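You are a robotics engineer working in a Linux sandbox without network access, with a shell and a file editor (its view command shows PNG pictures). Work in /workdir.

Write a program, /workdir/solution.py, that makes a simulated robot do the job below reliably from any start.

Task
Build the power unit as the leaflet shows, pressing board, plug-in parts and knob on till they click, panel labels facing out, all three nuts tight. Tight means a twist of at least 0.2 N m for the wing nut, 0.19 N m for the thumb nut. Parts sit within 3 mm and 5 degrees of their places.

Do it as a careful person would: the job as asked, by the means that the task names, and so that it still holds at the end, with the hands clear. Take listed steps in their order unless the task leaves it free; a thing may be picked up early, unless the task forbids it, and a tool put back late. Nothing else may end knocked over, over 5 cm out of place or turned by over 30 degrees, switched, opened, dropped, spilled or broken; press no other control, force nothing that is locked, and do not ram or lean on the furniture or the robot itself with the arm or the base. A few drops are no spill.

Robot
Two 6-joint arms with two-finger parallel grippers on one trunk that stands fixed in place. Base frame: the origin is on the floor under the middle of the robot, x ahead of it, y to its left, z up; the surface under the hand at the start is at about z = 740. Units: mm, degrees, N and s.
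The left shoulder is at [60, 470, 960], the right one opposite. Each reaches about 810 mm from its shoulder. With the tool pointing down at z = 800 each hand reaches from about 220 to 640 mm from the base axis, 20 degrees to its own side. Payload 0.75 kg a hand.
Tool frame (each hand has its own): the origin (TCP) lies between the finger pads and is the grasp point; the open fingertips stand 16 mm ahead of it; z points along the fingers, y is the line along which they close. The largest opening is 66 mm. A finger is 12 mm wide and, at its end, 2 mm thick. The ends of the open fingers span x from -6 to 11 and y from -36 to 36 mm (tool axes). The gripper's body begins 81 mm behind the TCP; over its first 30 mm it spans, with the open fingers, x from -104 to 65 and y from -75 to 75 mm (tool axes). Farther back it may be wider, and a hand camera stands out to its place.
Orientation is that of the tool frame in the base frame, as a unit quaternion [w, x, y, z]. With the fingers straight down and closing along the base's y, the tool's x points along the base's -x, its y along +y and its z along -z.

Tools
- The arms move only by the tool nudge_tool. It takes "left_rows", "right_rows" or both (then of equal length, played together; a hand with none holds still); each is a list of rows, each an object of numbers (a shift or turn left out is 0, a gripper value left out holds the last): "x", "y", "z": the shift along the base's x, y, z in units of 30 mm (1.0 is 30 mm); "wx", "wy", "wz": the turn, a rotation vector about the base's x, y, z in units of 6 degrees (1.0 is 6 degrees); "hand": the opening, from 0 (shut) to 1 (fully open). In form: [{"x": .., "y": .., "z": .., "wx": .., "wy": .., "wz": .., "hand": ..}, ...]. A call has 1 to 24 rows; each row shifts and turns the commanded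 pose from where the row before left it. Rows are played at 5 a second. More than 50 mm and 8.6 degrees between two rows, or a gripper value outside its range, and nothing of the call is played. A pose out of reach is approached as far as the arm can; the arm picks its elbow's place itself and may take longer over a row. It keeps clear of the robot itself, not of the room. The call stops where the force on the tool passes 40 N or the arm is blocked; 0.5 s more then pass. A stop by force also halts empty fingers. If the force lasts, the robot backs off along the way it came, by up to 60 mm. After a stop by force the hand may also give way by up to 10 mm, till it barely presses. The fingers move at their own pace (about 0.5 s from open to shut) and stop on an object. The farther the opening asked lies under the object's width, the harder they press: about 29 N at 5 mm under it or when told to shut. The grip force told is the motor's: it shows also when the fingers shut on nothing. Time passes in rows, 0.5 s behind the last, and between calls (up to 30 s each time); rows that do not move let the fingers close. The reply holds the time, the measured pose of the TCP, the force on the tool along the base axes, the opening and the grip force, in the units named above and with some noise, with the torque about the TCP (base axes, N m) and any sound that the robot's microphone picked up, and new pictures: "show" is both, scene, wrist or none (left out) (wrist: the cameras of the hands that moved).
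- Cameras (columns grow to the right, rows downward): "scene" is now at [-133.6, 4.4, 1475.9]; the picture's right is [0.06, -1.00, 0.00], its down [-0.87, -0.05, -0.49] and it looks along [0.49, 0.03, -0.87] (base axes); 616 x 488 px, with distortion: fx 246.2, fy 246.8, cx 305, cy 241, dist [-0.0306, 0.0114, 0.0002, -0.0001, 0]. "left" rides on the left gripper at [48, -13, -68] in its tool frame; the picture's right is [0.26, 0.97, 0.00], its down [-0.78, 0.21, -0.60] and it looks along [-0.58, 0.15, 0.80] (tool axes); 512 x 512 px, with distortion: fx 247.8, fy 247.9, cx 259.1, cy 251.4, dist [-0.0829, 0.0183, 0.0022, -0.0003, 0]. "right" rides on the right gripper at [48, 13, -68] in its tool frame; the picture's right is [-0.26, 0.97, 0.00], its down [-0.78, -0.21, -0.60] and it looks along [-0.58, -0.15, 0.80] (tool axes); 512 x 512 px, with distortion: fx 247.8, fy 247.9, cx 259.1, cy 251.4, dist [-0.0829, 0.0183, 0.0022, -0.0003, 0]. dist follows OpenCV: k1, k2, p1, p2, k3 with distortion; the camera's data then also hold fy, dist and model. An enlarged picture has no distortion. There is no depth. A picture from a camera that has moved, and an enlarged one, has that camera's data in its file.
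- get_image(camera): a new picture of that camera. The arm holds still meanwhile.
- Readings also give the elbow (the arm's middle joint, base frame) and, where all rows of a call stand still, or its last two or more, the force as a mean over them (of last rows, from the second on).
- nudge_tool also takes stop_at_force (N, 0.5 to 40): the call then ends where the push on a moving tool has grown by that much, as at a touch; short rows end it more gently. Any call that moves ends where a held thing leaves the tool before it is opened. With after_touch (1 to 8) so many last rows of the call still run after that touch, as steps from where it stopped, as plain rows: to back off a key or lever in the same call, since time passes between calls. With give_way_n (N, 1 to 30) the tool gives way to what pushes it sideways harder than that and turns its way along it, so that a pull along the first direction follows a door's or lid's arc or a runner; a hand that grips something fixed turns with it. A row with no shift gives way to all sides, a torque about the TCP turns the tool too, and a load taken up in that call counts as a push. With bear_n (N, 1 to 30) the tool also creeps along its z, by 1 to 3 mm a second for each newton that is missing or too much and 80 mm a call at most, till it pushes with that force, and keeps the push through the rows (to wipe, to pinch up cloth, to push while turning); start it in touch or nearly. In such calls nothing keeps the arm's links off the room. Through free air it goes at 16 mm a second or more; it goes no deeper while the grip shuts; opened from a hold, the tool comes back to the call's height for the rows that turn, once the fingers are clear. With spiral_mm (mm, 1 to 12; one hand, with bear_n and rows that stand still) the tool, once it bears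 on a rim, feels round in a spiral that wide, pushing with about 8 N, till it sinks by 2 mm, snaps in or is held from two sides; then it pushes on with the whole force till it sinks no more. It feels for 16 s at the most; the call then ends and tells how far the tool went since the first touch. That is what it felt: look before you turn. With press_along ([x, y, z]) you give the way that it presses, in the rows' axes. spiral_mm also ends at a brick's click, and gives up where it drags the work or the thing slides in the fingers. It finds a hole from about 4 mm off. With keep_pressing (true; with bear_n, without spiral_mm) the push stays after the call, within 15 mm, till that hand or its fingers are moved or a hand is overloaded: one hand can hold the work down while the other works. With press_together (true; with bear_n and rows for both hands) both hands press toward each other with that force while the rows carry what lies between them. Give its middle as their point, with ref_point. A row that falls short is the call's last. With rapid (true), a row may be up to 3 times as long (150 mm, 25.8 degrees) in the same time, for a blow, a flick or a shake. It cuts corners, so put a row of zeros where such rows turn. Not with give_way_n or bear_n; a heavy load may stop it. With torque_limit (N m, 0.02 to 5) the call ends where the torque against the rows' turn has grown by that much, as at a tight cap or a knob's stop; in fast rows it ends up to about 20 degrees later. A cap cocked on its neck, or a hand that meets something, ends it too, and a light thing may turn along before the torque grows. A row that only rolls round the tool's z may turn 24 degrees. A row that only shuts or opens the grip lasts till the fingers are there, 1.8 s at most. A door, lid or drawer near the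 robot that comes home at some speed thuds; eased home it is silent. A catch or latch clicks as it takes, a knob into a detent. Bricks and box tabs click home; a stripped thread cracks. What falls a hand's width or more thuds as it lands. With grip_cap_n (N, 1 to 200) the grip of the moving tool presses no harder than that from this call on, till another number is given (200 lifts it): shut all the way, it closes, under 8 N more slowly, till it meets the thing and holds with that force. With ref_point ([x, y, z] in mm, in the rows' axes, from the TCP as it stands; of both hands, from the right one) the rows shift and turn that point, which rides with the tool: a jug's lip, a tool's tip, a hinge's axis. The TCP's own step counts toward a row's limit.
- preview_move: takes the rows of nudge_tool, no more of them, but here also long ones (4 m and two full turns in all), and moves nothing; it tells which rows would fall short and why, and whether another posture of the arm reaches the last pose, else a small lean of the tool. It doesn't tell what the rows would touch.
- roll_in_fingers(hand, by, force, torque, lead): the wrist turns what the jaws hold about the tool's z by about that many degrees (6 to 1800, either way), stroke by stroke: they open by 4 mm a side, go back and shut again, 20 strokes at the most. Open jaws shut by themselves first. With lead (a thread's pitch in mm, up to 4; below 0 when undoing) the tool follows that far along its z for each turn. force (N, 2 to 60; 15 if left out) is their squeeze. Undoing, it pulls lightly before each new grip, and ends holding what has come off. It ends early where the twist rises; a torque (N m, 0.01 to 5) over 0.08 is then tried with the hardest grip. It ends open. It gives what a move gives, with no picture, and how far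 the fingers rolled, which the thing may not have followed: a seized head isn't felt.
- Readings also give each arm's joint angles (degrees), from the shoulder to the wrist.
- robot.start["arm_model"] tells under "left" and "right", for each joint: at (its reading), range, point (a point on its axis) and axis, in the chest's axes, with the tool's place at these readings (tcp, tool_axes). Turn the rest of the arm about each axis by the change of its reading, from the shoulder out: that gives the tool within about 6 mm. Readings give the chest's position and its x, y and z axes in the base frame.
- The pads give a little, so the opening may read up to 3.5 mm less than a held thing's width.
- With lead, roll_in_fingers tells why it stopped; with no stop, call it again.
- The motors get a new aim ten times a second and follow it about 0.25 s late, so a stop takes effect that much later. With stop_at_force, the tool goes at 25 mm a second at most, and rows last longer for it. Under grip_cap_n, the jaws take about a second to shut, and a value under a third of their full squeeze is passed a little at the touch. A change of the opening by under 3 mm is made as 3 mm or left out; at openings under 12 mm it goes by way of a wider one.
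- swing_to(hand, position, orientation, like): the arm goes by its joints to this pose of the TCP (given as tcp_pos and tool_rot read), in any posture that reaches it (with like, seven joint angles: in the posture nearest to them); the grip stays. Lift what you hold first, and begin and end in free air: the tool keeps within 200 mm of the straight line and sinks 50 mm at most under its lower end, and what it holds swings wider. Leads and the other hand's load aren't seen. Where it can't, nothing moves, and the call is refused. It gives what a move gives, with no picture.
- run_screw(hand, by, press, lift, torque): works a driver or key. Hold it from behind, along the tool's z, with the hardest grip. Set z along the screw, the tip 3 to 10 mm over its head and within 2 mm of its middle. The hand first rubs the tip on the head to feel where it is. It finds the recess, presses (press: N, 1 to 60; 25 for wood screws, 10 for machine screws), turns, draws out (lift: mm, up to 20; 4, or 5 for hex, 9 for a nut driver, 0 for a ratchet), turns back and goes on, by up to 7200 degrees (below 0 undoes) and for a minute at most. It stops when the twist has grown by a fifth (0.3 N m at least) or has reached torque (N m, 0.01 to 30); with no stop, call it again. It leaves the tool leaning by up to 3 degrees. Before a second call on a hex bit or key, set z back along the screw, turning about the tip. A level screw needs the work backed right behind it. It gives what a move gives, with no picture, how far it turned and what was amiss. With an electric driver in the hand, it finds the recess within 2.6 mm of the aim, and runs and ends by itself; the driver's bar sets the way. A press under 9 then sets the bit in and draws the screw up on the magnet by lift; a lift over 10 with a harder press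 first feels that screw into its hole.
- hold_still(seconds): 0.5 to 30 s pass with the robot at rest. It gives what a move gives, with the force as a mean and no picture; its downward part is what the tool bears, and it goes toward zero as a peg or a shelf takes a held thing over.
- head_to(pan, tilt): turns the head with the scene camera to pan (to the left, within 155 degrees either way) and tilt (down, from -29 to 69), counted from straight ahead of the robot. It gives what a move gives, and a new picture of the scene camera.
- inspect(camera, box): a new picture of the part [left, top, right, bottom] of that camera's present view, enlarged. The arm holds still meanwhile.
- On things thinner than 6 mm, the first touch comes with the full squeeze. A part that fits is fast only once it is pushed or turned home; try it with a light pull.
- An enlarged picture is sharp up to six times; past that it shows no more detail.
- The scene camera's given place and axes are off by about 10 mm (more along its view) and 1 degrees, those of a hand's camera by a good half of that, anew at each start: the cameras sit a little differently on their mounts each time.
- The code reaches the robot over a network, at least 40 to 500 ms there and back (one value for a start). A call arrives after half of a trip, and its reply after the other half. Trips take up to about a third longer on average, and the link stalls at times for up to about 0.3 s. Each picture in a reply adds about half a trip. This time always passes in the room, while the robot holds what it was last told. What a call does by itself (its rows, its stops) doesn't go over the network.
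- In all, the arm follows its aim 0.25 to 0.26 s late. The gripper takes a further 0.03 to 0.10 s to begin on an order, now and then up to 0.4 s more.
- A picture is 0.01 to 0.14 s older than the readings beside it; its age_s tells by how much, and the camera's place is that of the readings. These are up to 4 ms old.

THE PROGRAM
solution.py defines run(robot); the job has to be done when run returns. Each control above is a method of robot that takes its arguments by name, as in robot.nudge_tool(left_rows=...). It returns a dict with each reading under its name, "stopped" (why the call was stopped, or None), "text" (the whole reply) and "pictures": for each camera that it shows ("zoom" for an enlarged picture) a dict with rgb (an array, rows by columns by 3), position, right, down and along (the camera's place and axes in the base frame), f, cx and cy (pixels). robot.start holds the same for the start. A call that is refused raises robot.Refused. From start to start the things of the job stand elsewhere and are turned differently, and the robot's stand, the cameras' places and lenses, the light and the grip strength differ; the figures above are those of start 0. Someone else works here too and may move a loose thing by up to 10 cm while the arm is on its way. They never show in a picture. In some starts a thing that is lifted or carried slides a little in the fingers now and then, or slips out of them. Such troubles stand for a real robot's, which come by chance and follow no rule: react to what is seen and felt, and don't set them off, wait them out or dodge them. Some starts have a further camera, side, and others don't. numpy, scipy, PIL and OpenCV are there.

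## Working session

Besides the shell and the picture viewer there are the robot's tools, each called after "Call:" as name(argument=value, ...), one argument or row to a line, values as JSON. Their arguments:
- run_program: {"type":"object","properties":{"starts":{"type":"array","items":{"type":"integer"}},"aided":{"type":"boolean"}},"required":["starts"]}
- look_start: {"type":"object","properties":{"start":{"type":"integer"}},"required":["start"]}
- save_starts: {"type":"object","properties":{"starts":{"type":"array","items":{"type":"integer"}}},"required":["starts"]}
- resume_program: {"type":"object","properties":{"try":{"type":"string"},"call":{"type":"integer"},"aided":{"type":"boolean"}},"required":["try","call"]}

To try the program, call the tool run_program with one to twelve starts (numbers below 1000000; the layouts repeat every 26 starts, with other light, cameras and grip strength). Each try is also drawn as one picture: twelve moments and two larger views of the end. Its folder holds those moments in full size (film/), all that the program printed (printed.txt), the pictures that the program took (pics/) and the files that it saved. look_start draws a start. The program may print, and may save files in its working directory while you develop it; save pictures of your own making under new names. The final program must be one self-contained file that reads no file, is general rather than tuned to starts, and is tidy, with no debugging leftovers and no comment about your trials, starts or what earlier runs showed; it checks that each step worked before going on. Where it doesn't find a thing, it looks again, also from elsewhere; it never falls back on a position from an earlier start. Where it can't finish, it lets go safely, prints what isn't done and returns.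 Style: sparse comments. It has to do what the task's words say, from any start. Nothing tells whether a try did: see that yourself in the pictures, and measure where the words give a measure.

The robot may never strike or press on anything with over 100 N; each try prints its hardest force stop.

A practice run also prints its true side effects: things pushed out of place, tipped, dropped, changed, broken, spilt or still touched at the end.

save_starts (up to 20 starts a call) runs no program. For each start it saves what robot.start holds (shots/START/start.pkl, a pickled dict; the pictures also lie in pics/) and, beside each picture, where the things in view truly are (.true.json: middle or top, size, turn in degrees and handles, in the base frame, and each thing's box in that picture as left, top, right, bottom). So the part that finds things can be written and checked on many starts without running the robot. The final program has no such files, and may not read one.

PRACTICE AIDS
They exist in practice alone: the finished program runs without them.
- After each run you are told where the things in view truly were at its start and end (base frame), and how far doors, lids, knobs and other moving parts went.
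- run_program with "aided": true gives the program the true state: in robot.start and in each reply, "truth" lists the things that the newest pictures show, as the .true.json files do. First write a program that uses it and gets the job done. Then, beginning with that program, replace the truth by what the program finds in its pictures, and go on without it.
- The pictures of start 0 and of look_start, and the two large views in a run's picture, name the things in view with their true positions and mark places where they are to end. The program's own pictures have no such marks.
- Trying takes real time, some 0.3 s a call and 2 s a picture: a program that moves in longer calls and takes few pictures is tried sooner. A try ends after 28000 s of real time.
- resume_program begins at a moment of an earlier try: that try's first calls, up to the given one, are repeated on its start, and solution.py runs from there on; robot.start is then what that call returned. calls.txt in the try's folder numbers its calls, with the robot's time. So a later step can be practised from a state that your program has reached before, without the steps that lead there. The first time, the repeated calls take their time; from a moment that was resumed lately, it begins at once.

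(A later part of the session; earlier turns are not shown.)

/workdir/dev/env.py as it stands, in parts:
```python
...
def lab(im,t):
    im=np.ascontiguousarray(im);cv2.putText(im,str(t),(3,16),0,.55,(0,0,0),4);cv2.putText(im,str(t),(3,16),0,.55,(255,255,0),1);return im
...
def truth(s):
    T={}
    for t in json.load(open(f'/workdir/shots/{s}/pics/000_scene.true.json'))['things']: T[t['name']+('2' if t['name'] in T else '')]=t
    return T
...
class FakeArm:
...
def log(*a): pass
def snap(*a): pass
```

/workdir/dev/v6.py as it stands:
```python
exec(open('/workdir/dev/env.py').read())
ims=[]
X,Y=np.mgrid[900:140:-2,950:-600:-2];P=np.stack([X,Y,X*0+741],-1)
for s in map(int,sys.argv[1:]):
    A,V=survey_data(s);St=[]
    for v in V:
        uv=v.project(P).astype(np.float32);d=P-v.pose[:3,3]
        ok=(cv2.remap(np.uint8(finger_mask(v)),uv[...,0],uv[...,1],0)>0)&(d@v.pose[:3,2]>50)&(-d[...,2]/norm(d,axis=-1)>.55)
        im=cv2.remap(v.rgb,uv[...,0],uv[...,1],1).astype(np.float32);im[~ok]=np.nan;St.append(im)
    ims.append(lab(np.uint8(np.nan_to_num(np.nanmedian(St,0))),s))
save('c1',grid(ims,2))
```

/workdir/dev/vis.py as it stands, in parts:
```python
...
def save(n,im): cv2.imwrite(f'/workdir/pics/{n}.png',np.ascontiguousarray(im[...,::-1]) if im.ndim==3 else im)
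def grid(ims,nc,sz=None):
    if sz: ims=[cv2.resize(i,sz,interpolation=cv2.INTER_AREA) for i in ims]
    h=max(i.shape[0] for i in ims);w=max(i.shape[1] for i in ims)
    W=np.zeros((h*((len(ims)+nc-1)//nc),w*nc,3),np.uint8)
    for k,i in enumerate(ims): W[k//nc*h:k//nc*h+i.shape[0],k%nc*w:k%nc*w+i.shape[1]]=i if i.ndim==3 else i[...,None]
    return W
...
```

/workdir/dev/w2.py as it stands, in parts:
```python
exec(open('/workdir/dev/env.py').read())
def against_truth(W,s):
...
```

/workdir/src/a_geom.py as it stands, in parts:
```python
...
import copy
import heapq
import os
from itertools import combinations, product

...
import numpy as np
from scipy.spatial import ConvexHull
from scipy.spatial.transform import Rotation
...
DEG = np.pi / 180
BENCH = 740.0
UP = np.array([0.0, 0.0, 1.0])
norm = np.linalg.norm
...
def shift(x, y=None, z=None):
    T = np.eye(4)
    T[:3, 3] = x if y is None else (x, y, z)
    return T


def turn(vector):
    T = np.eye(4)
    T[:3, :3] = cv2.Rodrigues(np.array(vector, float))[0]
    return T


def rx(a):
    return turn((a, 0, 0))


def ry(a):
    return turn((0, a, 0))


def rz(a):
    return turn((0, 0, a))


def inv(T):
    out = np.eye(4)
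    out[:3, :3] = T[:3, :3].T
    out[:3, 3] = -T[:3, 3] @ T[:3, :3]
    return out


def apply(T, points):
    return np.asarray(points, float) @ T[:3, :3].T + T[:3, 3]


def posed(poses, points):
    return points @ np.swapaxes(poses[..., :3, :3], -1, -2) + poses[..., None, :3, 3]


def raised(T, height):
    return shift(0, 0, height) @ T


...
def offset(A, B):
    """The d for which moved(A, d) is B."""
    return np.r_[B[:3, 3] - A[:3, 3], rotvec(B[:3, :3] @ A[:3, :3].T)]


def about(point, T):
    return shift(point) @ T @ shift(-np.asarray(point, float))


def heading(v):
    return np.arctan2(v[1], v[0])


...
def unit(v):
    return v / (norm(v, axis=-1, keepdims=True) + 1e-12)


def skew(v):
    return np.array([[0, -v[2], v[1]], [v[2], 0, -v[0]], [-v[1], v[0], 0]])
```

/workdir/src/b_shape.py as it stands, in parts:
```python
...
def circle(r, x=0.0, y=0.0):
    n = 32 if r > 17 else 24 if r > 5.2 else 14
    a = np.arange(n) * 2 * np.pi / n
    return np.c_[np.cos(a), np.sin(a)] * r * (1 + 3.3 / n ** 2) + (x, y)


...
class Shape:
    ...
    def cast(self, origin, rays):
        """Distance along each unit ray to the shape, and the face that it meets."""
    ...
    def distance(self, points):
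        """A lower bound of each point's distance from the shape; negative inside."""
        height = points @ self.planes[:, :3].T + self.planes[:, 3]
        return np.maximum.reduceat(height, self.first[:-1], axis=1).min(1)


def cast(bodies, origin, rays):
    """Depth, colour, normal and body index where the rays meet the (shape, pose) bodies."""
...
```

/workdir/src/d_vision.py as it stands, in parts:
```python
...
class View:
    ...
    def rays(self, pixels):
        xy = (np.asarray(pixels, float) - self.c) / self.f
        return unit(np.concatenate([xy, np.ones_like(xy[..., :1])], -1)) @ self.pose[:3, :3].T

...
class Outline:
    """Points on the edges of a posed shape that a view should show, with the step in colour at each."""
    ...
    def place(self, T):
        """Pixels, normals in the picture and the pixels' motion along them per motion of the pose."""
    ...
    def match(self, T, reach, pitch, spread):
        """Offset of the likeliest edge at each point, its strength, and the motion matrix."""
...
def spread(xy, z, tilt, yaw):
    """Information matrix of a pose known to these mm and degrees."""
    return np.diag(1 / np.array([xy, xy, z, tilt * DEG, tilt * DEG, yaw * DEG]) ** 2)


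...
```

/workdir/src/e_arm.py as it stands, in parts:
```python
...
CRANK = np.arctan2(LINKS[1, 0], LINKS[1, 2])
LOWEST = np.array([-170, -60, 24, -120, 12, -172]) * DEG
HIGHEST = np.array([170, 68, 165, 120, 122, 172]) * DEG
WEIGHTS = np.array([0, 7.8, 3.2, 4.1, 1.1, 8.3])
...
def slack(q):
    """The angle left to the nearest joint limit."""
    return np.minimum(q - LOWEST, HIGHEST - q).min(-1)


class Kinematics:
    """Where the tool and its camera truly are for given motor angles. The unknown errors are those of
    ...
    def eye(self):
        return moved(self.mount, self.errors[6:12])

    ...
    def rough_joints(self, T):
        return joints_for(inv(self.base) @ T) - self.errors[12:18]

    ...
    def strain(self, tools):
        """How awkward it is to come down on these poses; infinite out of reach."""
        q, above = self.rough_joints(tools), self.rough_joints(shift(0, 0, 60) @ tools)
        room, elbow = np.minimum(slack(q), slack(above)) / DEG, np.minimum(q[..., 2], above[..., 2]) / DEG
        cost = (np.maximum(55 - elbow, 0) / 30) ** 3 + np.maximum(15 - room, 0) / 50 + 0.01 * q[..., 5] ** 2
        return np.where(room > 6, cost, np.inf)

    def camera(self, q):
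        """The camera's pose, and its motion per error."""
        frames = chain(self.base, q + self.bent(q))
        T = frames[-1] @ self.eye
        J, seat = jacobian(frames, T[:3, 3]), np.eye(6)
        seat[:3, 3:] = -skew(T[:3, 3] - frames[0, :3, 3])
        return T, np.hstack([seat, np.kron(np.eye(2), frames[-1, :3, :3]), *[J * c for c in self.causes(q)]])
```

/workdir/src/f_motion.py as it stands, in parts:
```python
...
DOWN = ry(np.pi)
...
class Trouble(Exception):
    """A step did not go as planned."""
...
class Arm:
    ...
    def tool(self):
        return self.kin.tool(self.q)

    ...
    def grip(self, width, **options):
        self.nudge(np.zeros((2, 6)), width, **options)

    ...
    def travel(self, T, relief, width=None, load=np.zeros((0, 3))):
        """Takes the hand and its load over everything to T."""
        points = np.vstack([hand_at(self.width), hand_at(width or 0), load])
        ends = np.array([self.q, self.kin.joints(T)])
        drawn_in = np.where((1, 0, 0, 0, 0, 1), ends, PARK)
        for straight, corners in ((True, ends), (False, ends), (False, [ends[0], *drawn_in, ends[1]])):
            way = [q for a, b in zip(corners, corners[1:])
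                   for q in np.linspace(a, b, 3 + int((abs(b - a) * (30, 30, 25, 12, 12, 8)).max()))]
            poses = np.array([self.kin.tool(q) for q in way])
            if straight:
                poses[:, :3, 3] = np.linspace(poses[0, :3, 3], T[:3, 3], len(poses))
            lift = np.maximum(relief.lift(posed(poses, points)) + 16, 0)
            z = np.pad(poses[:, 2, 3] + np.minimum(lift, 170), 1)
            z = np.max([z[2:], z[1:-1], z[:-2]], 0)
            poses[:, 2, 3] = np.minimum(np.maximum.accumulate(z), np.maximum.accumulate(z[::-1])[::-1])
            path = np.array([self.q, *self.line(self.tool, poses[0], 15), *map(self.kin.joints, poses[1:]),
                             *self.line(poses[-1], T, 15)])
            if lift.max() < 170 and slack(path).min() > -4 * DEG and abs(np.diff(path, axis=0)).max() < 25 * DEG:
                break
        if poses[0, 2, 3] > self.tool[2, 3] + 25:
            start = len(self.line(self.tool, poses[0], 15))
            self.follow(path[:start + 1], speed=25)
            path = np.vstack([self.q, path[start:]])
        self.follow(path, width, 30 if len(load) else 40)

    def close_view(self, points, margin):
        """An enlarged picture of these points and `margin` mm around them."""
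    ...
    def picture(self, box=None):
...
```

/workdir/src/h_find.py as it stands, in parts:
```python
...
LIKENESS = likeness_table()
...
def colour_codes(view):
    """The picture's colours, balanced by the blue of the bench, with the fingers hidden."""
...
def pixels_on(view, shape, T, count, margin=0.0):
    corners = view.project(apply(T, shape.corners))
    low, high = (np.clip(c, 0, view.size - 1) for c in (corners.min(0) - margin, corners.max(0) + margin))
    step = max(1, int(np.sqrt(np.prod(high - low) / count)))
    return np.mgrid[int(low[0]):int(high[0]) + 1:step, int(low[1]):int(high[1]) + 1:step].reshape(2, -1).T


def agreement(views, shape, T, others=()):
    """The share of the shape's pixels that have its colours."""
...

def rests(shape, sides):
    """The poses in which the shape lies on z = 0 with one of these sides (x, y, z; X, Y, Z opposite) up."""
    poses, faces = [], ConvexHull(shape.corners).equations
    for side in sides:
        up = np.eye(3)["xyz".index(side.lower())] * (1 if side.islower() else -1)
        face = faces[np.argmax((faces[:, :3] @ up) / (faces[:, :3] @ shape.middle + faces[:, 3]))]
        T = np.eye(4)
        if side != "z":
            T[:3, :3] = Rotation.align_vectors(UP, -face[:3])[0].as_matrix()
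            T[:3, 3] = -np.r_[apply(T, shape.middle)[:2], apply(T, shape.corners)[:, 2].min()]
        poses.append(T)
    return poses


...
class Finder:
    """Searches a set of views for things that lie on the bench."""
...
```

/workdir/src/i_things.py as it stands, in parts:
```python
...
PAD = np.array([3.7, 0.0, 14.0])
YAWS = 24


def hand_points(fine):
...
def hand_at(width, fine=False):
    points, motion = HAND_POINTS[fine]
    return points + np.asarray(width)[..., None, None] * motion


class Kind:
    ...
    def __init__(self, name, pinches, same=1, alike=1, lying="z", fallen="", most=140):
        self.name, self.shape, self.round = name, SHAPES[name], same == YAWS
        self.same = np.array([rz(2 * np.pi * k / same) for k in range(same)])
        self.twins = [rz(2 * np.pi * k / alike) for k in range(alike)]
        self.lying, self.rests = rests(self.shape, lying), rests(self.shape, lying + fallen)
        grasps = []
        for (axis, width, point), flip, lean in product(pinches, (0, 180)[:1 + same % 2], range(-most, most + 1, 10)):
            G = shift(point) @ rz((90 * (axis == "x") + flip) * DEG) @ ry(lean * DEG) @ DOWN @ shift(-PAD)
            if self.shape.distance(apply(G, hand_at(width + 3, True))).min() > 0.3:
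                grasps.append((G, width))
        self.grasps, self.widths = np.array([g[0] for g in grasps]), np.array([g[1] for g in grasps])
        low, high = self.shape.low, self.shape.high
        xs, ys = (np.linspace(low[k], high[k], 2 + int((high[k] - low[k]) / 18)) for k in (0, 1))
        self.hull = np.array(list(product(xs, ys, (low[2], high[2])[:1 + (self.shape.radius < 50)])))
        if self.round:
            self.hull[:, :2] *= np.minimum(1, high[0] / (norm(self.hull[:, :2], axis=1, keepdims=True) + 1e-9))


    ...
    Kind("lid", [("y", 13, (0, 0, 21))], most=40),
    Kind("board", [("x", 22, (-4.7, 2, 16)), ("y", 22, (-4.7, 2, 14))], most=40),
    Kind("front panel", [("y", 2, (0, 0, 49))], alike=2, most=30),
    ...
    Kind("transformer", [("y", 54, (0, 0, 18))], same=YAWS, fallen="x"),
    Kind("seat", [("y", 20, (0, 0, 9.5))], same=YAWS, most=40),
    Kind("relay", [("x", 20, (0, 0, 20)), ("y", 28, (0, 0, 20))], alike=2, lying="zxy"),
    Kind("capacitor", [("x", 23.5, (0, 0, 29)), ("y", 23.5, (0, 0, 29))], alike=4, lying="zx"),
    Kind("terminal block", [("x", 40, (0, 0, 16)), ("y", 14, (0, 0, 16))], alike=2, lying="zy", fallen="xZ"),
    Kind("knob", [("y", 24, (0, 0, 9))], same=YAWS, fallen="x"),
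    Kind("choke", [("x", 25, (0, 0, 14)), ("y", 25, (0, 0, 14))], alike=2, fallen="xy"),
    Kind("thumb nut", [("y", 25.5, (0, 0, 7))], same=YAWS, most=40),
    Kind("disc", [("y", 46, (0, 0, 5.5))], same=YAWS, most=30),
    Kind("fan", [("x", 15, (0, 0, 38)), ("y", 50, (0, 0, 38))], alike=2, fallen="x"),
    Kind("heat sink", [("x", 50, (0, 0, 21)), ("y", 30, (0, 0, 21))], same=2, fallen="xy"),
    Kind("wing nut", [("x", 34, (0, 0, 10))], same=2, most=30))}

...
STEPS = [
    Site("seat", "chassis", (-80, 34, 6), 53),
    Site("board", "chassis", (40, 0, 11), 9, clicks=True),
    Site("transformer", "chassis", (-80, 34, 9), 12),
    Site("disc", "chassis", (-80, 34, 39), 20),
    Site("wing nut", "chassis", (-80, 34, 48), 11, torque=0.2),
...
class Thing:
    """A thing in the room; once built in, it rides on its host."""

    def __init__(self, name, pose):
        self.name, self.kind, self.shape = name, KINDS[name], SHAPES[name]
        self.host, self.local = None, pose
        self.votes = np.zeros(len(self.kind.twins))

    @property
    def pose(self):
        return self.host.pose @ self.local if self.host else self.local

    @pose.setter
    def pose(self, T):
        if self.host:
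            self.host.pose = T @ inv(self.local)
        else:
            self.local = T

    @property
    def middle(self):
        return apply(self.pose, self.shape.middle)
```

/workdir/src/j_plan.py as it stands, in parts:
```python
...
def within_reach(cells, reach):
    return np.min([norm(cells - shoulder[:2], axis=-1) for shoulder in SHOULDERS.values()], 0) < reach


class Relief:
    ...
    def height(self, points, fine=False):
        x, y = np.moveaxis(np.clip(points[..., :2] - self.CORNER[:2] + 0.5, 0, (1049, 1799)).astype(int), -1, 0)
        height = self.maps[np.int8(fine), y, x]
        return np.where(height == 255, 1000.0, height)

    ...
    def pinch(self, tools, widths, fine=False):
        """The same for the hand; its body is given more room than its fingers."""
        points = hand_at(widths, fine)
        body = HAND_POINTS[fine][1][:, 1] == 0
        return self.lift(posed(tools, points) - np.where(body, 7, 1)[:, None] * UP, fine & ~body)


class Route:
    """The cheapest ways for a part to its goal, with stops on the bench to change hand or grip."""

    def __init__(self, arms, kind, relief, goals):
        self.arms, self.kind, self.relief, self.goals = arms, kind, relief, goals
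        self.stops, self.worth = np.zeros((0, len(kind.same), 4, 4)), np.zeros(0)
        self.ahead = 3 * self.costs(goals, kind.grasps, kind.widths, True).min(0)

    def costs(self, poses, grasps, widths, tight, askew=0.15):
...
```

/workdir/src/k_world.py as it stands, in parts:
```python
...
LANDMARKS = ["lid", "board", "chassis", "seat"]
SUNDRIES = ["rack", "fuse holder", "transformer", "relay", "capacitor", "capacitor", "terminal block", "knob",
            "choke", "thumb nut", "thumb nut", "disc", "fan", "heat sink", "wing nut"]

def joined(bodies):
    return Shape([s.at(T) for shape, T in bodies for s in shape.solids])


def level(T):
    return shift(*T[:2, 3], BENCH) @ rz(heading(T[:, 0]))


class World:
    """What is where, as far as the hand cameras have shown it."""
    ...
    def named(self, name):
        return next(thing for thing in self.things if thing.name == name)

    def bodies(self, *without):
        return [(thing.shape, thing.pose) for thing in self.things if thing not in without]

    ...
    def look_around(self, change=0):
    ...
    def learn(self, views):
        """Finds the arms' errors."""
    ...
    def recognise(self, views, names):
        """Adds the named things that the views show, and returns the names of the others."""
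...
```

```bash
cd /workdir && cat >> src/k_world.py <<'EOF'

    def survey(self):
        for arm in reversed(self.arms):
            arm.swing(PARK)
        views = []
        for change in (0, (6, -3, 0, 0, 0, 15), (-6, -3, 0, 0, 0, -10)):
            views = views[::2] + self.look_around(change)
            self.learn(views)
            missing = self.recognise(views, LANDMARKS + SUNDRIES)
            if not missing:
                return
        raise Trouble("not found: " + ", ".join(missing))

    def make_way(self, arm):
        """Parks the other arm."""
        for other in self.arms:
            if other is not arm and abs(other.q - PARK).max() > 5 * DEG:
                other.travel(other.kin.tool(PARK), self.relief())

    def face(self, point, distance, direction, arms):
        """Takes a camera to where it has the point in free view, from about that direction."""
        relief, options = self.relief(), []
        turns = np.array([rz(yaw * DEG) @ ry(lean * DEG) @ DOWN for yaw in range(0, 360, 15) for lean in range(-10, 50, 10)])
        for arm, far in product(arms, (1, 1.4, 2)):
            tools = shift(point) @ turns @ shift(-apply(arm.kin.eye, far * distance * unit(np.array([0, -0.25, 1]))))
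            cost = (arm.kin.strain(tools) + 4 * (1 - unit((tools @ arm.kin.eye)[:, :3, 3] - point) @ unit(direction))
                    + 0.6 * far + 0.1 * abs(arm.kin.rough_joints(tools) - arm.q).max(1))
            cost[relief.pinch(tools, OPENING) > -25] = np.inf
            options.append((cost.min(), arm, tools[cost.argmin()]))
        cost, arm, T = min(options, key=lambda option: option[0])
        if not np.isfinite(cost):
            raise Trouble("no camera gets there")
        self.make_way(arm)
        arm.travel(T, relief, OPENING)
        return arm

    def directions(self, point, count):
        """Directions to look from, the first from the nearest shoulder."""
        first = heading(min(SHOULDERS.values(), key=lambda shoulder: norm(shoulder - point)) - point)
        return [np.array([np.cos(a), np.sin(a), 1.3]) for a in first + np.array([0, 100, -100, 180, 50, -50])[:count] * DEG]

    def sight(self, arm, thing, prior, search):
        """Looks closely at a thing; True, and its pose is renewed, if it is about where it should be."""
        view, others = arm.close_view(apply(thing.pose, thing.shape.corners), search + 5), self.bodies(thing)
        fits = [fit(view, thing.shape, thing.pose, prior, others, search=reach) for reach in (search, 0)]
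        f = max(fits, key=lambda f: f.score)
        colours = agreement([view], thing.shape, f.pose, others)
        log("sight", thing.name, f.score, colours, f.count, offset(thing.pose, f.pose) * U)  #D
        snap(view, [(thing.shape, f.pose)], others, thing.name)  #D
        if f.score * colours < 0.25:
            return False
        thing.pose = f.pose
        if not thing.told:
            thing.vote([evidence(view, thing.shape, f.pose, thing.kind.twins, prior, others)][0])
            log("votes", thing.votes)  #D
        return True

    def tell_apart(self, thing):
        """Looks at a thing from several sides, till it is clear which way round it is."""
        directions = self.directions(thing.middle, 5)
        if "panel" in thing.name:
            directions = sorted((k * thing.pose[:3, 1] + 1.3 * UP for k in (-1, 1)), key=lambda d: d[0])
        for direction in directions:
            if thing.told:
                break
            arm = self.face(thing.middle, 140 + thing.shape.radius, direction, self.arms)
            if not self.sight(arm, thing, RESTING, 10):
                return False
        thing.votes[0] = max(thing.votes[0], DECISIVE)
        return True

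    def sight_held(self, load):
        """Renews a thing's place in the fingers."""
        arm, thing = load.arm, load.thing
        view = arm.close_view(apply(arm.tool @ load.pose, thing.shape.corners), 9)
        T, pad, others = view.tool @ load.pose, apply(view.tool, PAD), self.bodies(thing)
        lever = np.eye(6)
        lever[:3, 3:] = -skew(pad - T[:3, 3])
        root = np.kron(np.eye(2), view.tool[:3, :3].T) @ lever / np.array([[1.5, 0.3, 1, DEG, 4 * DEG, DEG]]).T
        f = fit(view, thing.shape, T, root.T @ root, others)
        if f.score < max(0.9 * load.score, 0.5):
            for swing in np.array([0, -12, 12, -28, 28]) * DEG:
                other = fit(view, thing.shape, about(pad, turn(swing * view.tool[:3, 1])) @ T, root.T @ root / 4, others, search=9)
                f = other if other.score > f.score + 0.03 else f
        log("held", f.score, f.count, offset(load.pose, inv(view.tool) @ f.pose) * U, arm.width)  #D
        snap(view, [(thing.shape, f.pose)], others, "held")  #D
        if f.score > 0.35:
            load.pose, load.score = inv(view.tool) @ f.pose, f.score
        thing.pose = arm.tool @ load.pose
        return f.score > 0.35

    def sight_unit(self, arm, search=0.0):
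        """Renews the unit's pose as this camera sees it; False if too little of it is seen where it should be."""
        chassis, view = self.named("chassis"), arm.picture()
        frame = [thing for thing in self.things if thing is chassis or thing.host and thing.name in ("board", "lid")]
        shape, others = joined([(thing.shape, inv(chassis.pose) @ thing.pose) for thing in frame]), self.bodies(*frame)
        f = max((fit(view, shape, level(chassis.pose), spread(2, 2, 0.4, 0.7), others, reach, 2.5, start=chassis.pose)
                 for reach in {0, search}), key=lambda f: f.score)
        log("unit", f.score, f.count, offset(chassis.pose, f.pose) * U)  #D
        snap(view, [(shape, f.pose)], others, "unit")  #D
        if f.score > 0.45 and f.count > 60:
            chassis.pose = f.pose
            return True
        return False
EOF
python - <<'EOF'
p='/workdir/src/k_world.py';s=open(p).read()
s=s.replace('thing.vote([evidence(view, thing.shape, f.pose, thing.kind.twins, prior, others)][0])','thing.vote(evidence(view, thing.shape, [f.pose @ twin for twin in thing.kind.twins], others))')
s=s.replace('''

def joined(''','''RESTING = spread(6, 1.5, 0.7, 12)


def joined(''',1)
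open(p,'w').write(s)
p='/workdir/src/h_find.py';s=open(p).read()
s=s.replace('''def rests(''','''def evidence(view, shape, poses, others):
    """For each of several like poses, the area (sq mm) in which colours and edges speak for it alone."""
    pixels = pixels_on(view, shape, poses[0], 9000, 4)
    scale, codes = view.scale(apply(poses[0], shape.middle)), colour_codes(view)[pixels[:, 1], pixels[:, 0]]
    colours = np.array([cast([(shape, T), *others], view.pose[:3, 3], view.rays(pixels))[1] for T in poses])
    telling = (colours != colours[0]).any(0)
    area = LIKENESS[codes[telling], colours[:, telling]].sum(1) * np.ptp(pixels, axis=0).prod() / len(pixels) / scale ** 2
    lines = [Outline(view, shape, T, [*others, *view.hand], 5000) for T in poses]
    places = [line.place(T)[0] for line, T in zip(lines, poses)]
    edges = np.zeros(len(poses))
    for k, (line, T) in enumerate(zip(lines, poses)):
        own = np.max([KDTree(other).query(places[k])[0] for other in places], 0) > max(0.6 * scale, 2.5)
        error, strength, _ = line.match(T, 4, 1, 3)
        edges[k] = (line.weight * own) @ (strength / (1 + (error / 2.5) ** 4) - 0.4) * 2.5 / scale
    log("evidence", area, edges)  #D
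    return area + edges


def rests(''')
open(p,'w').write(s)
p='/workdir/src/a_geom.py';s=open(p).read();s=s.replace('import ConvexHull','import ConvexHull, KDTree').replace('import heapq\n','');open(p,'w').write(s)
p='/workdir/src/i_things.py';s=open(p).read()
s=s.replace('YAWS = 24\n','YAWS = 24\nDECISIVE = 20.0\n')
s+='''
    @property
    def told(self):
        """Whether it is known which way round it is."""
        return (self.votes[0] - self.votes[1:] >= DECISIVE).all()

    def vote(self, votes):
        votes = self.votes + votes
        self.pose, votes = self.pose @ self.kind.twins[votes.argmax()], np.roll(votes, -votes.argmax())
        self.votes = votes - votes[1:].max()


class Load:
    """A thing in a hand: its pose in tool axes, once the fingers have centred it."""

    def __init__(self, arm, thing, grasp, width):
        self.arm, self.thing, self.width, self.score = arm, thing, width, 0.0
        T = inv(arm.tool) @ thing.pose
        pad, closing = apply(T @ grasp, PAD), (T @ grasp)[:3, 1]
        self.pose = shift(0, -pad[1], 0) @ about(pad, rz(np.arctan2(closing[0], closing[1]))) @ T

    @property
    def held(self):
        return self.arm.width > 0.35 * self.width

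    @property
    def hull(self):
        return apply(self.pose, self.thing.kind.hull)
'''
open(p,'w').write(s)
p='/workdir/src/j_plan.py';s=open(p).read()
a=s.index('class Route:')
s=s[:a]+'''def grasp_costs(arms, relief, poses, grasps, widths, tight, askew=0.15):
    """The cost of holding a part at each pose, with each arm, by each grasp."""
    table = np.full((len(poses), len(arms), len(grasps)), np.inf, np.float32)
    up = poses[:, 2, :3] @ grasps[:, :3, :3]
    pairs = np.argwhere((abs(up[..., 1]) < askew) & (up[..., 2] < -np.cos(53 * DEG)))
    for k in range(0, len(pairs), 1500):
        g, p = pairs[k:k + 1500].T
        tools = poses[p] @ grasps[g]
        cost = np.array([arm.kin.strain(tools) for arm in arms]).T
        near = np.isfinite(cost).any(1)
        g, p, tools, cost = g[near], p[near], tools[near], cost[near]
        extra = np.where(relief.pinch(tools, widths[g] + 6) > 0, np.inf, 0)
        if tight:
            i = np.flatnonzero(extra)
            for room, price in ((5, 0.3), (10, 0.1)):
                extra[i[relief.pinch(tools[i], widths[g[i]] + room, True) < 0]] = price
        tilt = np.arccos(np.clip(-tools[:, 2, 2], -1, 1))
        table[p, :, g] = cost + (extra + 0.3 * tilt + 1.2 * tilt ** 2 + 5 * tools[:, 2, 1] ** 2)[:, None]
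    return table


def cells_of(points):
    x, y = np.moveaxis(np.rint((points[..., :2] - Finder.CELLS[0, 0]) / 4).astype(int), -1, 0)
    return np.clip(x, 0, Finder.CELLS.shape[0] - 1), np.clip(y, 0, Finder.CELLS.shape[1] - 1)


class Route:
    """The cheapest ways for a part to its goal, with stops on the bench to change hand or grip."""

    def __init__(self, arms, kind, relief, goals):
        self.arms, self.kind, self.relief, self.goals = arms, kind, relief, goals
        self.stops, self.worth = np.zeros((0, len(kind.same), 4, 4)), np.zeros(0)
        self.ahead = 3 * self.costs(goals, kind.grasps, kind.widths, True).min(0, initial=np.inf)

    def costs(self, *how):
        return grasp_costs(self.arms, self.relief, *how)

    def add_stops(self, free, rests, near):
        """Lets the part be set down in the free cells, rather near these points. With no goal, it stays there."""
        kind, cells = self.kind, Finder.CELLS
        room = 4 * cv2.distanceTransform(np.uint8(free & (self.relief.height(cells, True) == 0)), cv2.DIST_L2, 5)
        turned = np.array([rz(2 * np.pi * k / YAWS) @ rest for rest in rests
                           for k in range(YAWS // len(kind.same) if abs(rest[2, 2]) > 0.9 else YAWS)])
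        detour = sum(norm(cells - point[:2], axis=2) ** 2 for point in near) ** 0.5
        merit = np.minimum(room, kind.shape.radius + 35) - 0.06 * detour
        merit[(room < np.sort(kind.shape.high - kind.shape.low)[1] / 2 + 7) | ~within_reach(cells, 620)] = -np.inf
        stops, prices = [], []
        while np.isfinite(merit.max()) and len(stops) < 30 * len(turned):
            spot = np.unravel_index(merit.argmax(), merit.shape)
            merit[norm(cells - cells[spot], axis=2) < (20 if kind.shape.radius > 70 else 45)] = -np.inf
            poses = shift(*cells[spot], BENCH) @ turned
            gaps = room[cells_of(posed(poses, kind.hull))].min(1)
            stops += list(poses[gaps > 7])
            prices += list(0.8 + 4 / gaps[gaps > 7] + detour[spot] / 3000)
        self.stops = np.reshape(stops, (-1, 1, 4, 4)) @ kind.same
        table = self.costs(self.stops.reshape(-1, 4, 4), kind.grasps, kind.widths, False)
        table = table.reshape(*self.stops.shape[:2], *table.shape[1:]).min(1)
        onward = self.ahead if len(self.goals) else 0
        for _ in range(5):
            self.worth = prices + (table + onward).min((1, 2))
            np.minimum(self.ahead, (table + self.worth[:, None, None]).min(0, initial=np.inf), out=self.ahead)

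    def pick(self, pose):
        """The whole cost from this pose, and the arm, grasp and width to begin with."""
        kind = self.kind
        total = self.costs(pose @ kind.same, kind.grasps, kind.widths, True, 0.45) + self.ahead
        s, a, g = np.unravel_index(total.argmin(), total.shape)
        return total[s, a, g], self.arms[a], kind.same[s] @ kind.grasps[g], kind.widths[g]

    def put(self, arm, grasp, width):
        """The cost of the best pose for the part held so, that pose, and whether it is the goal."""
        a, held = self.arms.index(arm), (grasp[None], np.array([width]))
        stops = self.stops.reshape(-1, 4, 4)
        total = np.r_[3 * self.costs(self.goals, *held, True, 0.3)[:, a, 0],
                      self.costs(stops, *held, False, 0.4)[:, a, 0] + np.repeat(self.worth, len(self.kind.same)), np.inf]
        best = total.argmin()
        return total[best], np.concatenate([self.goals, stops, [np.eye(4)]])[best], best < len(self.goals)
'''
open(p,'w').write(s)
p='/workdir/src/k_world.py';s=open(p).read()
s+='''
    def route(self, thing, goal):
        kind = thing.kind
        route = Route(self.arms, kind, self.relief(thing), goal @ (ANY_TURN if "nut" in thing.name else kind.same))
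        if route.pick(thing.pose)[0] > 1.1 + route.ahead.min():
            as_it_lies = [rest @ twin for rest, twin in product(kind.rests[1:], kind.twins) if (rest @ twin)[2, :3] @ thing.pose[2, :3] > 0.9]
            route.add_stops(self.free, [np.eye(4), *as_it_lies[:1]], [thing.middle, goal[:3, 3]])
        return route
'''
open(p,'w').write(s)
p='/workdir/src/i_things.py';s=open(p).read()
s=s.replace('DECISIVE = 20.0\n','ANY_TURN = np.array([rz(2 * np.pi * k / YAWS) for k in range(YAWS)])\nDECISIVE = 20.0\n')
s=s.replace('self.same = np.array([rz(2 * np.pi * k / same) for k in range(same)])\n        self.twins = [rz(2 * np.pi * k / alike) for k in range(alike)]','self.same, self.twins = ANY_TURN[::YAWS // same], ANY_TURN[::YAWS // alike]')
open(p,'w').write(s)
EOF
cat >> dev/env.py <<'EOF'
def load_world(s,A=None):
    C,TH,lf,fr=pickle.load(open(f'/workdir/dev/W{s}.pkl','rb'));A=A or [FakeArm(h) for h in SHOULDERS]
    for a in A: a.kin.mount,a.kin.errors=C[a.side]
    W=World(A);W.things=[Thing(n,T) for n,T in TH];W.leaflet,W.free=lf,fr;return W
EOF
cat > dev/p2.py <<'EOF'
exec(open('/workdir/dev/env.py').read())
tl=lambda T:round(np.arccos(min(1,-T[2,2]))/DEG)
for s in map(int,sys.argv[1:]):
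    W=load_world(s);txt='';t0=time.process_time()
    for site in STEPS:
        th=[t for t in W.things if t.name==site.part and not t.host][0];host=W.named(site.host);r=W.route(th,host.pose@site.pose);txt+=' '+site.part[:4]+':'
        for k in range(4):
            c,a,G,w=r.pick(th.pose)
            if not np.isfinite(c): txt+='XXX' if np.isfinite(r.costs(r.goals,th.kind.grasps,th.kind.widths,True).min()) else '---';break
            c2,P,fin=r.put(a,G,w);txt+=f'{a.side[0].upper()}{tl(th.pose@G)//3*3 or ""}>{tl(P@G)//3*3 or ""}';th.pose=P
            if k==0: c0=c
            if fin: txt+='(%.1f)'%c0 if c0>3.5 else '';break
        th.host,th.local=host,site.pose
    print(s,round(time.process_time()-t0),txt)
EOF
python dev/p2.py 0 1 4 5 9 12 18 20 24
```

```text
0 4  seat:L> boar:XXX tran:L> disc:L9>9 wing:R>L> chok:R>L> capa:L>L42>48L>(4.1) capa:R>L42>48L>(4.2) heat:R>L9>9 rela:R42>48L> fuse:L> fuse:L> term:L>L39>48L>(3.9) fan:L18>18 fron:L> rear:L> lid:L> knob:XXX thum:L> thum:L>
1 4  seat:L> boar:XXX tran:L> disc:L> wing:L> chok:R>L> capa:L>L42>48L>(4.0) capa:L12>12L42>48L>(4.6) heat:R>L18>18 rela:R>R42>48L>(4.1) fuse:L18>18 fuse:L18>18 term:XXX fan:R>L39>39(4.5) fron:L> rear:L9>9 lid:L> knob:R18>18 thum:R>L> thum:R30>30
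4 4  seat:L> boar:XXX tran:L> disc:L> wing:R>L> chok:R>L> capa:XXX capa:XXX heat:R>L18>18 rela:R42>48L> fuse:L18>18 fuse:L18>18 term:L9>9 fan:R18>18L> fron:L> rear:L9>9 lid:L> knob:R18>18 thum:R>L> thum:R18>18
5 3  seat:L18>18 boar:XXX tran:L18>18 disc:R18>18L18>18 wing:R18>18L18>18 chok:L30>30 capa:R42>48L18>18(4.5) capa:R>R42>48L9>9(4.8) heat:R30>30L> rela:L>L42>48L18>18(5.8) fuse:R>L9>9 fuse:R9>9L9>9 term:--- fan:--- fron:--- rear:L> lid:L18>18 knob:R9>9L18>18 thum:R9>9L39>39(4.8) thum:R9>9L>
9 4  seat:L9>9 boar:XXX tran:L9>9 disc:L9>9 wing:R>L9>9 chok:XXX capa:R42>48L18>18(4.3) capa:R>R42>48L30>30(6.4) heat:--- rela:R42>48L18>18(4.4) fuse:R18>18 fuse:R9>9 term:R>R39>48R9>9(4.3) fan:R>L> fron:L> rear:--- lid:L18>18 knob:R9>9 thum:R>L> thum:R9>9
12 4  seat:L9>9 boar:R30>30L18>18 tran:L> disc:L> wing:L> chok:R>L> capa:R>R42>48L>(4.1) capa:R12>12R42>48L>(4.5) heat:R21>18L> rela:XXX fuse:L> fuse:L> term:XXX fan:R>L9>9 fron:L> rear:L> lid:L> knob:L> thum:R9>9L9>9 thum:R9>9L>
18 4  seat:L> boar:L18>18 tran:L> disc:L18>18 wing:R>L9>9 chok:R>L9>9 capa:L42>48L> capa:R42>48L> heat:XXX rela:R>R42>48L>(4.1) fuse:L> fuse:L> term:L39>48L> fan:R18>18L> fron:L> rear:L> lid:L> knob:R9>9L> thum:R9>9L> thum:L9>9
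20 4  seat:L> boar:R39>39(3.7) tran:L9>9 disc:L> wing:R9>9L> chok:R>L9>9 capa:R42>48L9>9(4.3) capa:R42>48L18>18(4.9) heat:--- rela:R51>39R18>18(5.0) fuse:--- fuse:R>L30>30(3.9) term:R>L39>48R9>9(4.2) fan:R>L> fron:L9>9 rear:L30>30 lid:L18>18 knob:R18>18 thum:R>L> thum:R18>18
24 3  seat:L> boar:XXX tran:L> disc:L> wing:R>L> chok:R>L9>9 capa:R42>48L> capa:R42>48L> heat:R>L9>9 rela:R>R42>48L18>18(6.0) fuse:L30>30 fuse:--- term:--- fan:R>L> fron:L30>30 rear:L> lid:L9>9 knob:L30>30 thum:R18>18 thum:R>L30>30
```

```bash
cd /workdir && cat > dev/p3.py <<'EOF'
exec(open('/workdir/dev/env.py').read())
for s in (0,1,4,5,9,12,18,20,24):
    W=load_world(s);txt=''
    for t in W.things:
        if not len(t.kind.grasps): continue
        d=min(norm((t.middle-S)[:2]) for S in SHOULDERS.values());c=grasp_costs(W.arms,W.relief(t),t.pose@t.kind.same,t.kind.grasps,t.kind.widths,True,.45).min()
        if c>.7: txt+=f' | {t.name} {t.middle[:2].round()} r{d:.0f} c{c:.1f} leaf{apply(inv(W.leaflet),t.middle)[:2].round()}'
    print(s,txt)
for s in range(26):
    print(s,[(k[:12],round(d)) for k,t in truth(s).items() for d in [min(norm(t['centre'][:2]-S[:2]) for S in SHOULDERS.values())] if d>680 and 'chas' not in k],end=' ')
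K=Kinematics('left')
for tilt in range(0,80,10):
    r=np.arange(400,820,2);T=np.array([shift(60+x,470,755)@ry(-tilt*DEG)@DOWN@shift(-PAD) for x in r]);c=K.strain(T);print('\n',tilt,r[c<.2].max(),r[np.isfinite(c)].max(),end='')
EOF
python dev/p3.py
```

```text
0  | board [532.  15.] r656 cinf leaf[ -84. -168.] | knob [669. -83.] r721 cinf leaf[  53. -266.]
1  | terminal block [607.  79.] r672 cinf leaf[-54.  23.]
4  | capacitor [619.  -9.] r725 cinf leaf[-54. -62.] | capacitor [ 612. -150.] r638 cinf leaf[ -49. -203.]
5  | board [ 630. -114.] r672 c0.9 leaf[-190. -330.]
9  | choke [655. -62.] r722 cinf leaf[ -58. -135.] | heat sink [ 748. -320.] r704 cinf leaf[  19. -398.]
12  | relay [ 642. -143.] r667 cinf leaf[ -89. -251.] | terminal block [555.  99.] r618 cinf leaf[-128.    3.]
18  | heat sink [597.  28.] r696 cinf leaf[-106. -225.]
20 
24 
0 [] 1 [] 2 [('red relay', 685)] 3 [] 4 [('blue capacit', 724)] 5 [] 6 [('main board', 703)] 7 [] 8 [('black heat s', 717)] 9 [('yellow choke', 724), ('black heat s', 707)] 10 [('blue capacit', 686)] 11 [] 12 [] 13 [('main board', 692)] 14 [] 15 [] 16 [] 17 [('blue capacit', 731)] 18 [('black heat s', 699)] 19 [] 20 [] 21 [('main board', 701), ('blue capacit', 687)] 22 [] 23 [] 24 [] 25 [] 
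 0 572 578
 10 610 614
 20 646 648
 30 676 676
 40 698 698Traceback (most recent call last):
  File "/workdir/dev/p3.py", line 13, in <module>
    r=np.arange(400,820,2);T=np.array([shift(60+x,470,755)@ry(-tilt*DEG)@DOWN@shift(-PAD) for x in r]);c=K.strain(T);print('\n',tilt,r[c<.2].max(),r[np.isfinite(c)].max(),end='')
                                                                                                                                     ~~~~~~~~~~~^^
    return umr_maximum(a, axis, None, out, keepdims, initial, where)
ValueError: zero-size array to reduction operation maximum which has no identity
```

```bash
cd /workdir && python - <<'EOF'
import pickle,numpy as np
d=pickle.load(open('/workdir/shots/3/start.pkl','rb'));m=d['arm_model']['left'];print(m.keys() if hasattr(m,'keys') else type(m))
print([j['range'] for j in m['joints']])
EOF
```

```text
dict_keys(['at', 'range', 'point', 'axis', 'slides', 'tcp', 'tool_axes'])Traceback (most recent call last):
  File "<stdin>", line 3, in <module>
KeyError: 'joints'
```

```bash
cd /workdir && python - <<'EOF'
import pickle,numpy as np
d=pickle.load(open('/workdir/shots/3/start.pkl','rb'));m=d['arm_model']['left'];print(m['range'],m['at'])
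EOF
python dev/v6.py 0 2>/dev/null; cat > dev/top.py <<'EOF'
exec(open('/workdir/dev/env.py').read())
def topview(W,extra=(),k=2):
    X,Y=np.mgrid[860:140:-k,820:-480:-k];P=np.stack([X,Y,X*0+741],-1).reshape(-1,3);eye=np.array([500,150,1e5])
    _,c,_,who=cast(W.bodies()+[(SHAPES['leaflet'],W.leaflet)]+list(extra),eye,unit(P-eye));im=np.uint8(list(PALETTE.values()))[c].reshape(*X.shape,3)
    im[(who.reshape(X.shape)<0)&~W.free[cells_of(P)].reshape(X.shape)]=(90,0,90)
    for S in SHOULDERS.values():
        for r in(575,700): cv2.circle(im,(int((820-S[1])/k),int((860-S[0])/k)),int(r/k),(255,255,0),1)
    return im
if __name__=='__main__': save('c1',grid([lab(topview(load_world(int(s)),k=2.6),s) for s in sys.argv[1:]],3))
EOF
python dev/top.py 0 1 4 5 9 12 18 20 24
```

```text
[[-175.0, 175.0], [-104.0, 70.0], [0.0, 0.0], [2.0, 178.0], [-175.0, 175.0], [-105.0, 126.0], [-175.0, 175.0]] [63.07, 32.18, 0.01, 46.62, -0.03, 102.24, 62.73]
```

View /workdir/pics/c1.png

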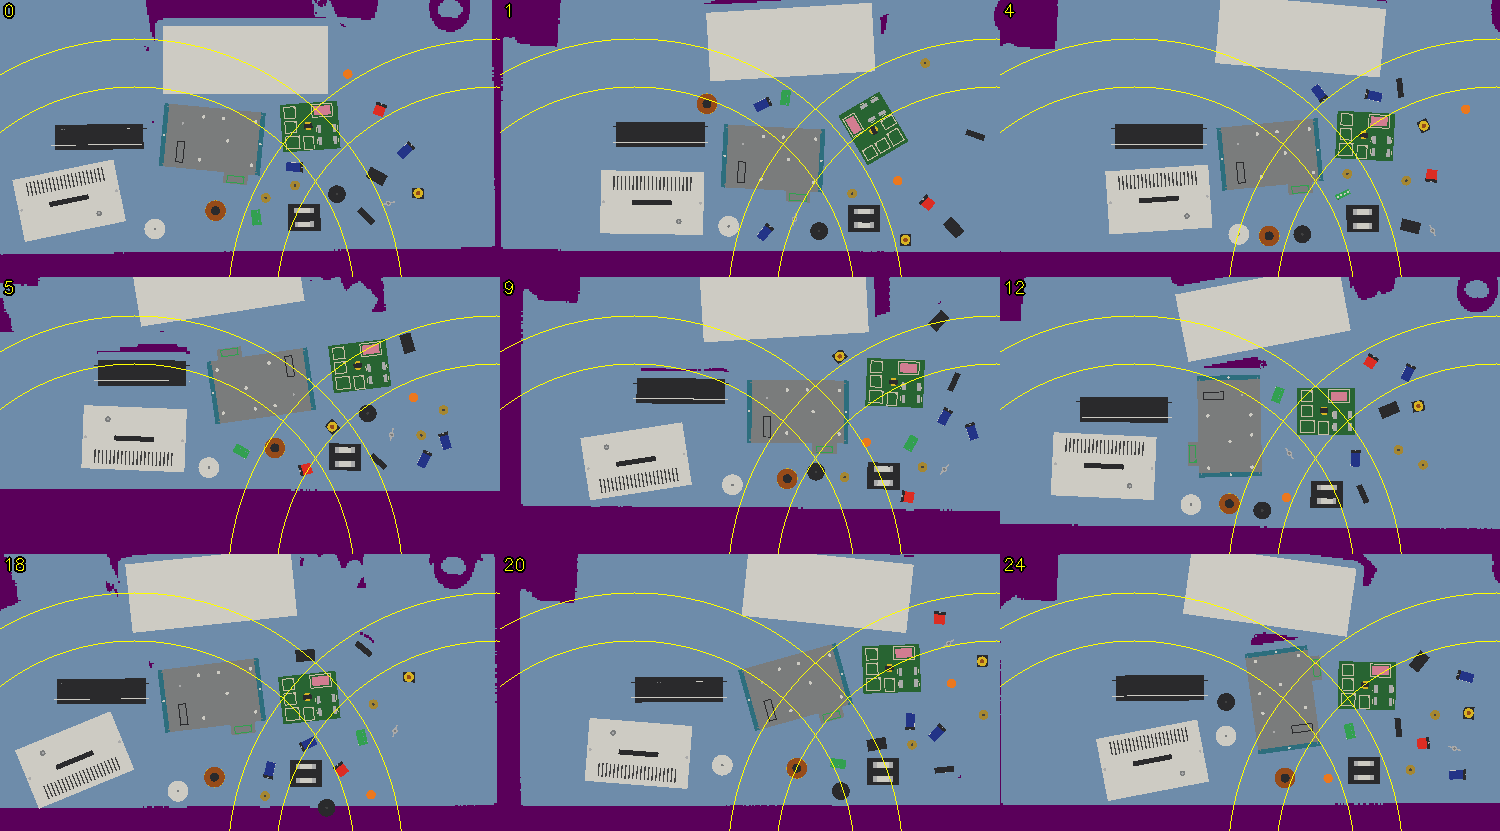

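```bash
cd /workdir && python - <<'EOF'
def sub(p,*pairs):
    p='/workdir/'+p;s=open(p).read()
    for a,b in zip(pairs[::2],pairs[1::2]):
        assert a in s,a
        s=s.replace(a,b)
    open(p,'w').write(s)
open('/workdir/dev/ed.py','w').write('''def sub(p,*pairs):
    p='/workdir/'+p;s=open(p).read()
    for a,b in zip(pairs[::2],pairs[1::2]):
        assert s.count(a)==1,(s.count(a),a)
        s=s.replace(a,b)
    open(p,'w').write(s)
def cut(p,a,b,new):
    "replace from marker a up to (not including) marker b; b=None: to the end"
    p='/workdir/'+p;s=open(p).read();assert s.count(a)==1,(s.count(a),a);i=s.index(a);j=s.index(b,i+1) if b else len(s)
    open(p,'w').write(s[:i]+new+s[j:])
''')
exec(open('/workdir/dev/ed.py').read())
sub('src/e_arm.py','[-170, -60, 24, -120, 12, -172]','[-165, -55, 30, -115, 12, -166]','[170, 68, 165, 120, 122, 172]','[165, 68.5, 160, 115, 118, 166]')
cut('src/e_arm.py','        q, above = self.rough','    def camera','''        q, above = self.rough_joints(tools), self.rough_joints(raised(tools, 60))
        elbow, pitch = np.moveaxis(np.minimum(q, above)[..., (2, 4)], -1, 0) / DEG
        room = np.minimum(slack(q), slack(above)) / DEG
        cost = ((np.maximum(55 - elbow, 0) / 25) ** 3 + (np.maximum(35 - pitch, 0) / 30) ** 2
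                + np.maximum(6 - room, 0) / 20 + 0.01 * q[..., 5] ** 2)
        return np.where(room > 0, cost, np.inf)

''')
sub('src/f_motion.py','slack(path).min() > -4 * DEG','slack(path).min() > -7 * DEG')
cut('src/i_things.py','        grasps = []','        self.grasps, self','''        grasps = []
        for (axis, width, point), flip, lean in product(pinches, (0, 180)[:1 + same % 2], range(-180, 180, 10)):
            frame = {"x": rz(90 * DEG), "y": np.eye(4), "z": rx(90 * DEG)}[axis]
            G = shift(point) @ frame @ rz(flip * DEG) @ ry(lean * DEG) @ DOWN @ shift(-PAD)
            if (axis == "z" or abs(lean) <= most) and self.shape.distance(apply(G, hand_at(width + 3, True))).min() > 0.3:
                grasps.append((G, width))
''')
sub('src/i_things.py','("y", 28, (0, 0, 20))]','("y", 28, (0, 0, 20)), ("z", 32, (0, 0, 16))]',
'("y", 23.5, (0, 0, 29))], alike=4','("y", 23.5, (0, 0, 29)), ("z", 43, (0, 0, 21.5))],\n         alike=4',
'("y", 14, (0, 0, 16))], alike=2','("y", 14, (0, 0, 16)), ("z", 24, (0, 0, 12))],\n         alike=2',
'(-4.7, 2, 14))], most=40','(-4.7, 2, 14))], most=50','(0, 0, 9.5))], same=YAWS, most=40','(0, 0, 9.5))], same=YAWS, most=50','(0, 0, 7))], same=YAWS, most=40','(0, 0, 7))], same=YAWS, most=50','(0, 0, 5.5))], same=YAWS, most=30','(0, 0, 6))], same=YAWS, most=50','same=2, most=30','same=2, most=50',
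'''        self.pose = shift(0, -pad[1], 0) @ about(pad, rz(np.arctan2(closing[0], closing[1]))) @ T''',
'''        square = turn(unit(np.cross(closing, (0, 1, 0))) * np.arccos(min(closing[1], 1)))
        self.pose = shift(0, -pad[1], 0) @ about(pad, square) @ T''')
cut('src/j_plan.py','    def pick(self','    def put(','''    def pick(self, pose):
        """The best way to begin from this pose. At a pinch, the fingers meet the part askew and turn it."""
        kind, best = self.kind, Pick(np.inf, None, None, None, 0)
        for a in np.array([0, 12, -12, 24, -24, 33, -33]) * DEG:
            if best.cost > self.ahead.min() + 2 + 4 * abs(a):
                turned = about(apply(pose, kind.shape.middle), rz(a)) @ pose
                across = kind.widths / np.cos(a) + 16 * np.tan(abs(a))
                total = (self.costs(turned @ kind.same, kind.grasps, across, True, 0.45) + self.ahead
                         + np.where(across < 61, 4 * abs(a), np.inf))
                s, arm, g = np.unravel_index(total.argmin(), total.shape)
                grasp = kind.same[s] @ kind.grasps[g]
                if total.min() < best.cost:
                    best = Pick(total.min(), self.arms[arm], inv(pose) @ turned @ grasp, grasp, kind.widths[g])
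        return best

''')
sub('src/j_plan.py','class Route:','''Pick = namedtuple("Pick", "cost arm approach grasp width")


class Route:''')
sub('src/a_geom.py','from itertools','from collections import namedtuple\nfrom itertools')
sub('dev/p2.py','c,a,G,w=r.pick','c,a,AP,G,w=r.pick',"txt+=f'{a.side[0].upper()}","txt+='~'*int(norm(offset(AP,G)[3:])/.19)+f'{a.side[0].upper()}",'tl(th.pose@G)//3*3','round(tl(th.pose@G)/10)','tl(P@G)//3*3','round(tl(P@G)/10)')
EOF
python dev/p2.py 0 1 4 5 9 12 18 20 24
```

```text
0 5  seat:L> boar:L3>3L> tran:L> disc:L1>1 wing:R>L> chok:R>L> capa:L>L4>5L>(4.0) capa:~R4>5L>(4.0) heat:R>L1>1 rela:R4>5L> fuse:L> fuse:L> term:~L4>5L>(3.8) fan:L2>2 fron:L> rear:L> lid:L> knob:R4>4L> thum:L> thum:L>
1 6  seat:L> boar:R>R3>3 tran:L> disc:L> wing:L> chok:R>L> capa:L>L4>5L>(4.0) capa:L1>1R4>5L>(4.5) heat:R>L2>2 rela:R>R4>5L>(4.2) fuse:L2>2 fuse:L2>2 term:~~L5>4L>(4.7) fan:R>L4>4(4.3) fron:L> rear:L1>1 lid:L> knob:R2>2 thum:L2>2 thum:R2>2
4 5  seat:L> boar:XXX tran:L> disc:L> wing:R>L> chok:R>L> capa:XXX capa:R2>2R4>5L>(4.7) heat:R>L2>2 rela:R4>5L> fuse:L2>2 fuse:L2>2 term:R1>1 fan:R2>2L> fron:L> rear:L1>1 lid:L> knob:R2>2 thum:R>L> thum:R2>2
5 5  seat:L2>2 boar:XXX tran:L2>2 disc:R2>2L2>2 wing:R2>2L2>2 chok:L3>3 capa:R4>5L2>2(4.3) capa:R>R4>5L1>1(4.6) heat:R3>3L> rela:L>L4>5L2>2(5.5) fuse:R>L> fuse:L1>1 term:L>L4>5L2>2(7.7) fan:--- fron:--- rear:L> lid:L2>2 knob:R1>1L2>2 thum:R1>1L4>4(4.5) thum:R>L>
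9 5  seat:L1>1 boar:R4>4(3.7) tran:L1>1 disc:L1>1 wing:R>L1>1 chok:XXX capa:R4>5L2>2(4.2) capa:R>R4>5L3>3(6.2) heat:--- rela:R4>5L2>2(4.3) fuse:R2>2 fuse:R1>1 term:R>R5>4R>(4.1) fan:R>L> fron:L> rear:--- lid:L2>2 knob:R1>1 thum:R>L> thum:R1>1
12 5  seat:L> boar:R3>3L2>2 tran:L> disc:L> wing:L> chok:R>L> capa:R>L4>5L>(4.0) capa:~R4>5L>(4.0) heat:R1>1L> rela:~~R5>4L>(4.8) fuse:L> fuse:L> term:L1>1R5>4L>(4.4) fan:R>L1>1 fron:L> rear:L> lid:L> knob:L> thum:R>L1>1 thum:R>L>
18 4  seat:L> boar:L2>2 tran:L> disc:L2>2 wing:R2>2L> chok:R2>2L> capa:L4>5L> capa:R4>5L> heat:~L4>4L>(3.8) rela:R>R4>5L>(4.1) fuse:L> fuse:L> term:R4>5L> fan:R2>2L> fron:L> rear:L> lid:L> knob:R1>1L> thum:R>L> thum:L1>1
20 5  seat:L> boar:R3>3 tran:L> disc:L> wing:R1>1L> chok:R>L1>1 capa:R4>5L1>1(3.9) capa:R4>5L2>2(4.7) heat:--- rela:R5>4(4.3) fuse:L3>3(4.3) fuse:R>L3>3 term:~R5>4R>(4.0) fan:R>L> fron:L1>1 rear:L3>3 lid:L2>2 knob:R2>2 thum:R>L> thum:R2>2
24 5  seat:L> boar:XXX tran:L> disc:L> wing:R>L> chok:R>L1>1 capa:R4>5L> capa:R4>5L> heat:R>L1>1 rela:R>R4>5L2>2(5.6) fuse:L2>2 fuse:L3>3(3.9) term:R>R5>4R4>4(8.4) fan:R>L> fron:L3>3 rear:L> lid:L1>1 knob:L3>3 thum:R2>2 thum:R>L3>3
```

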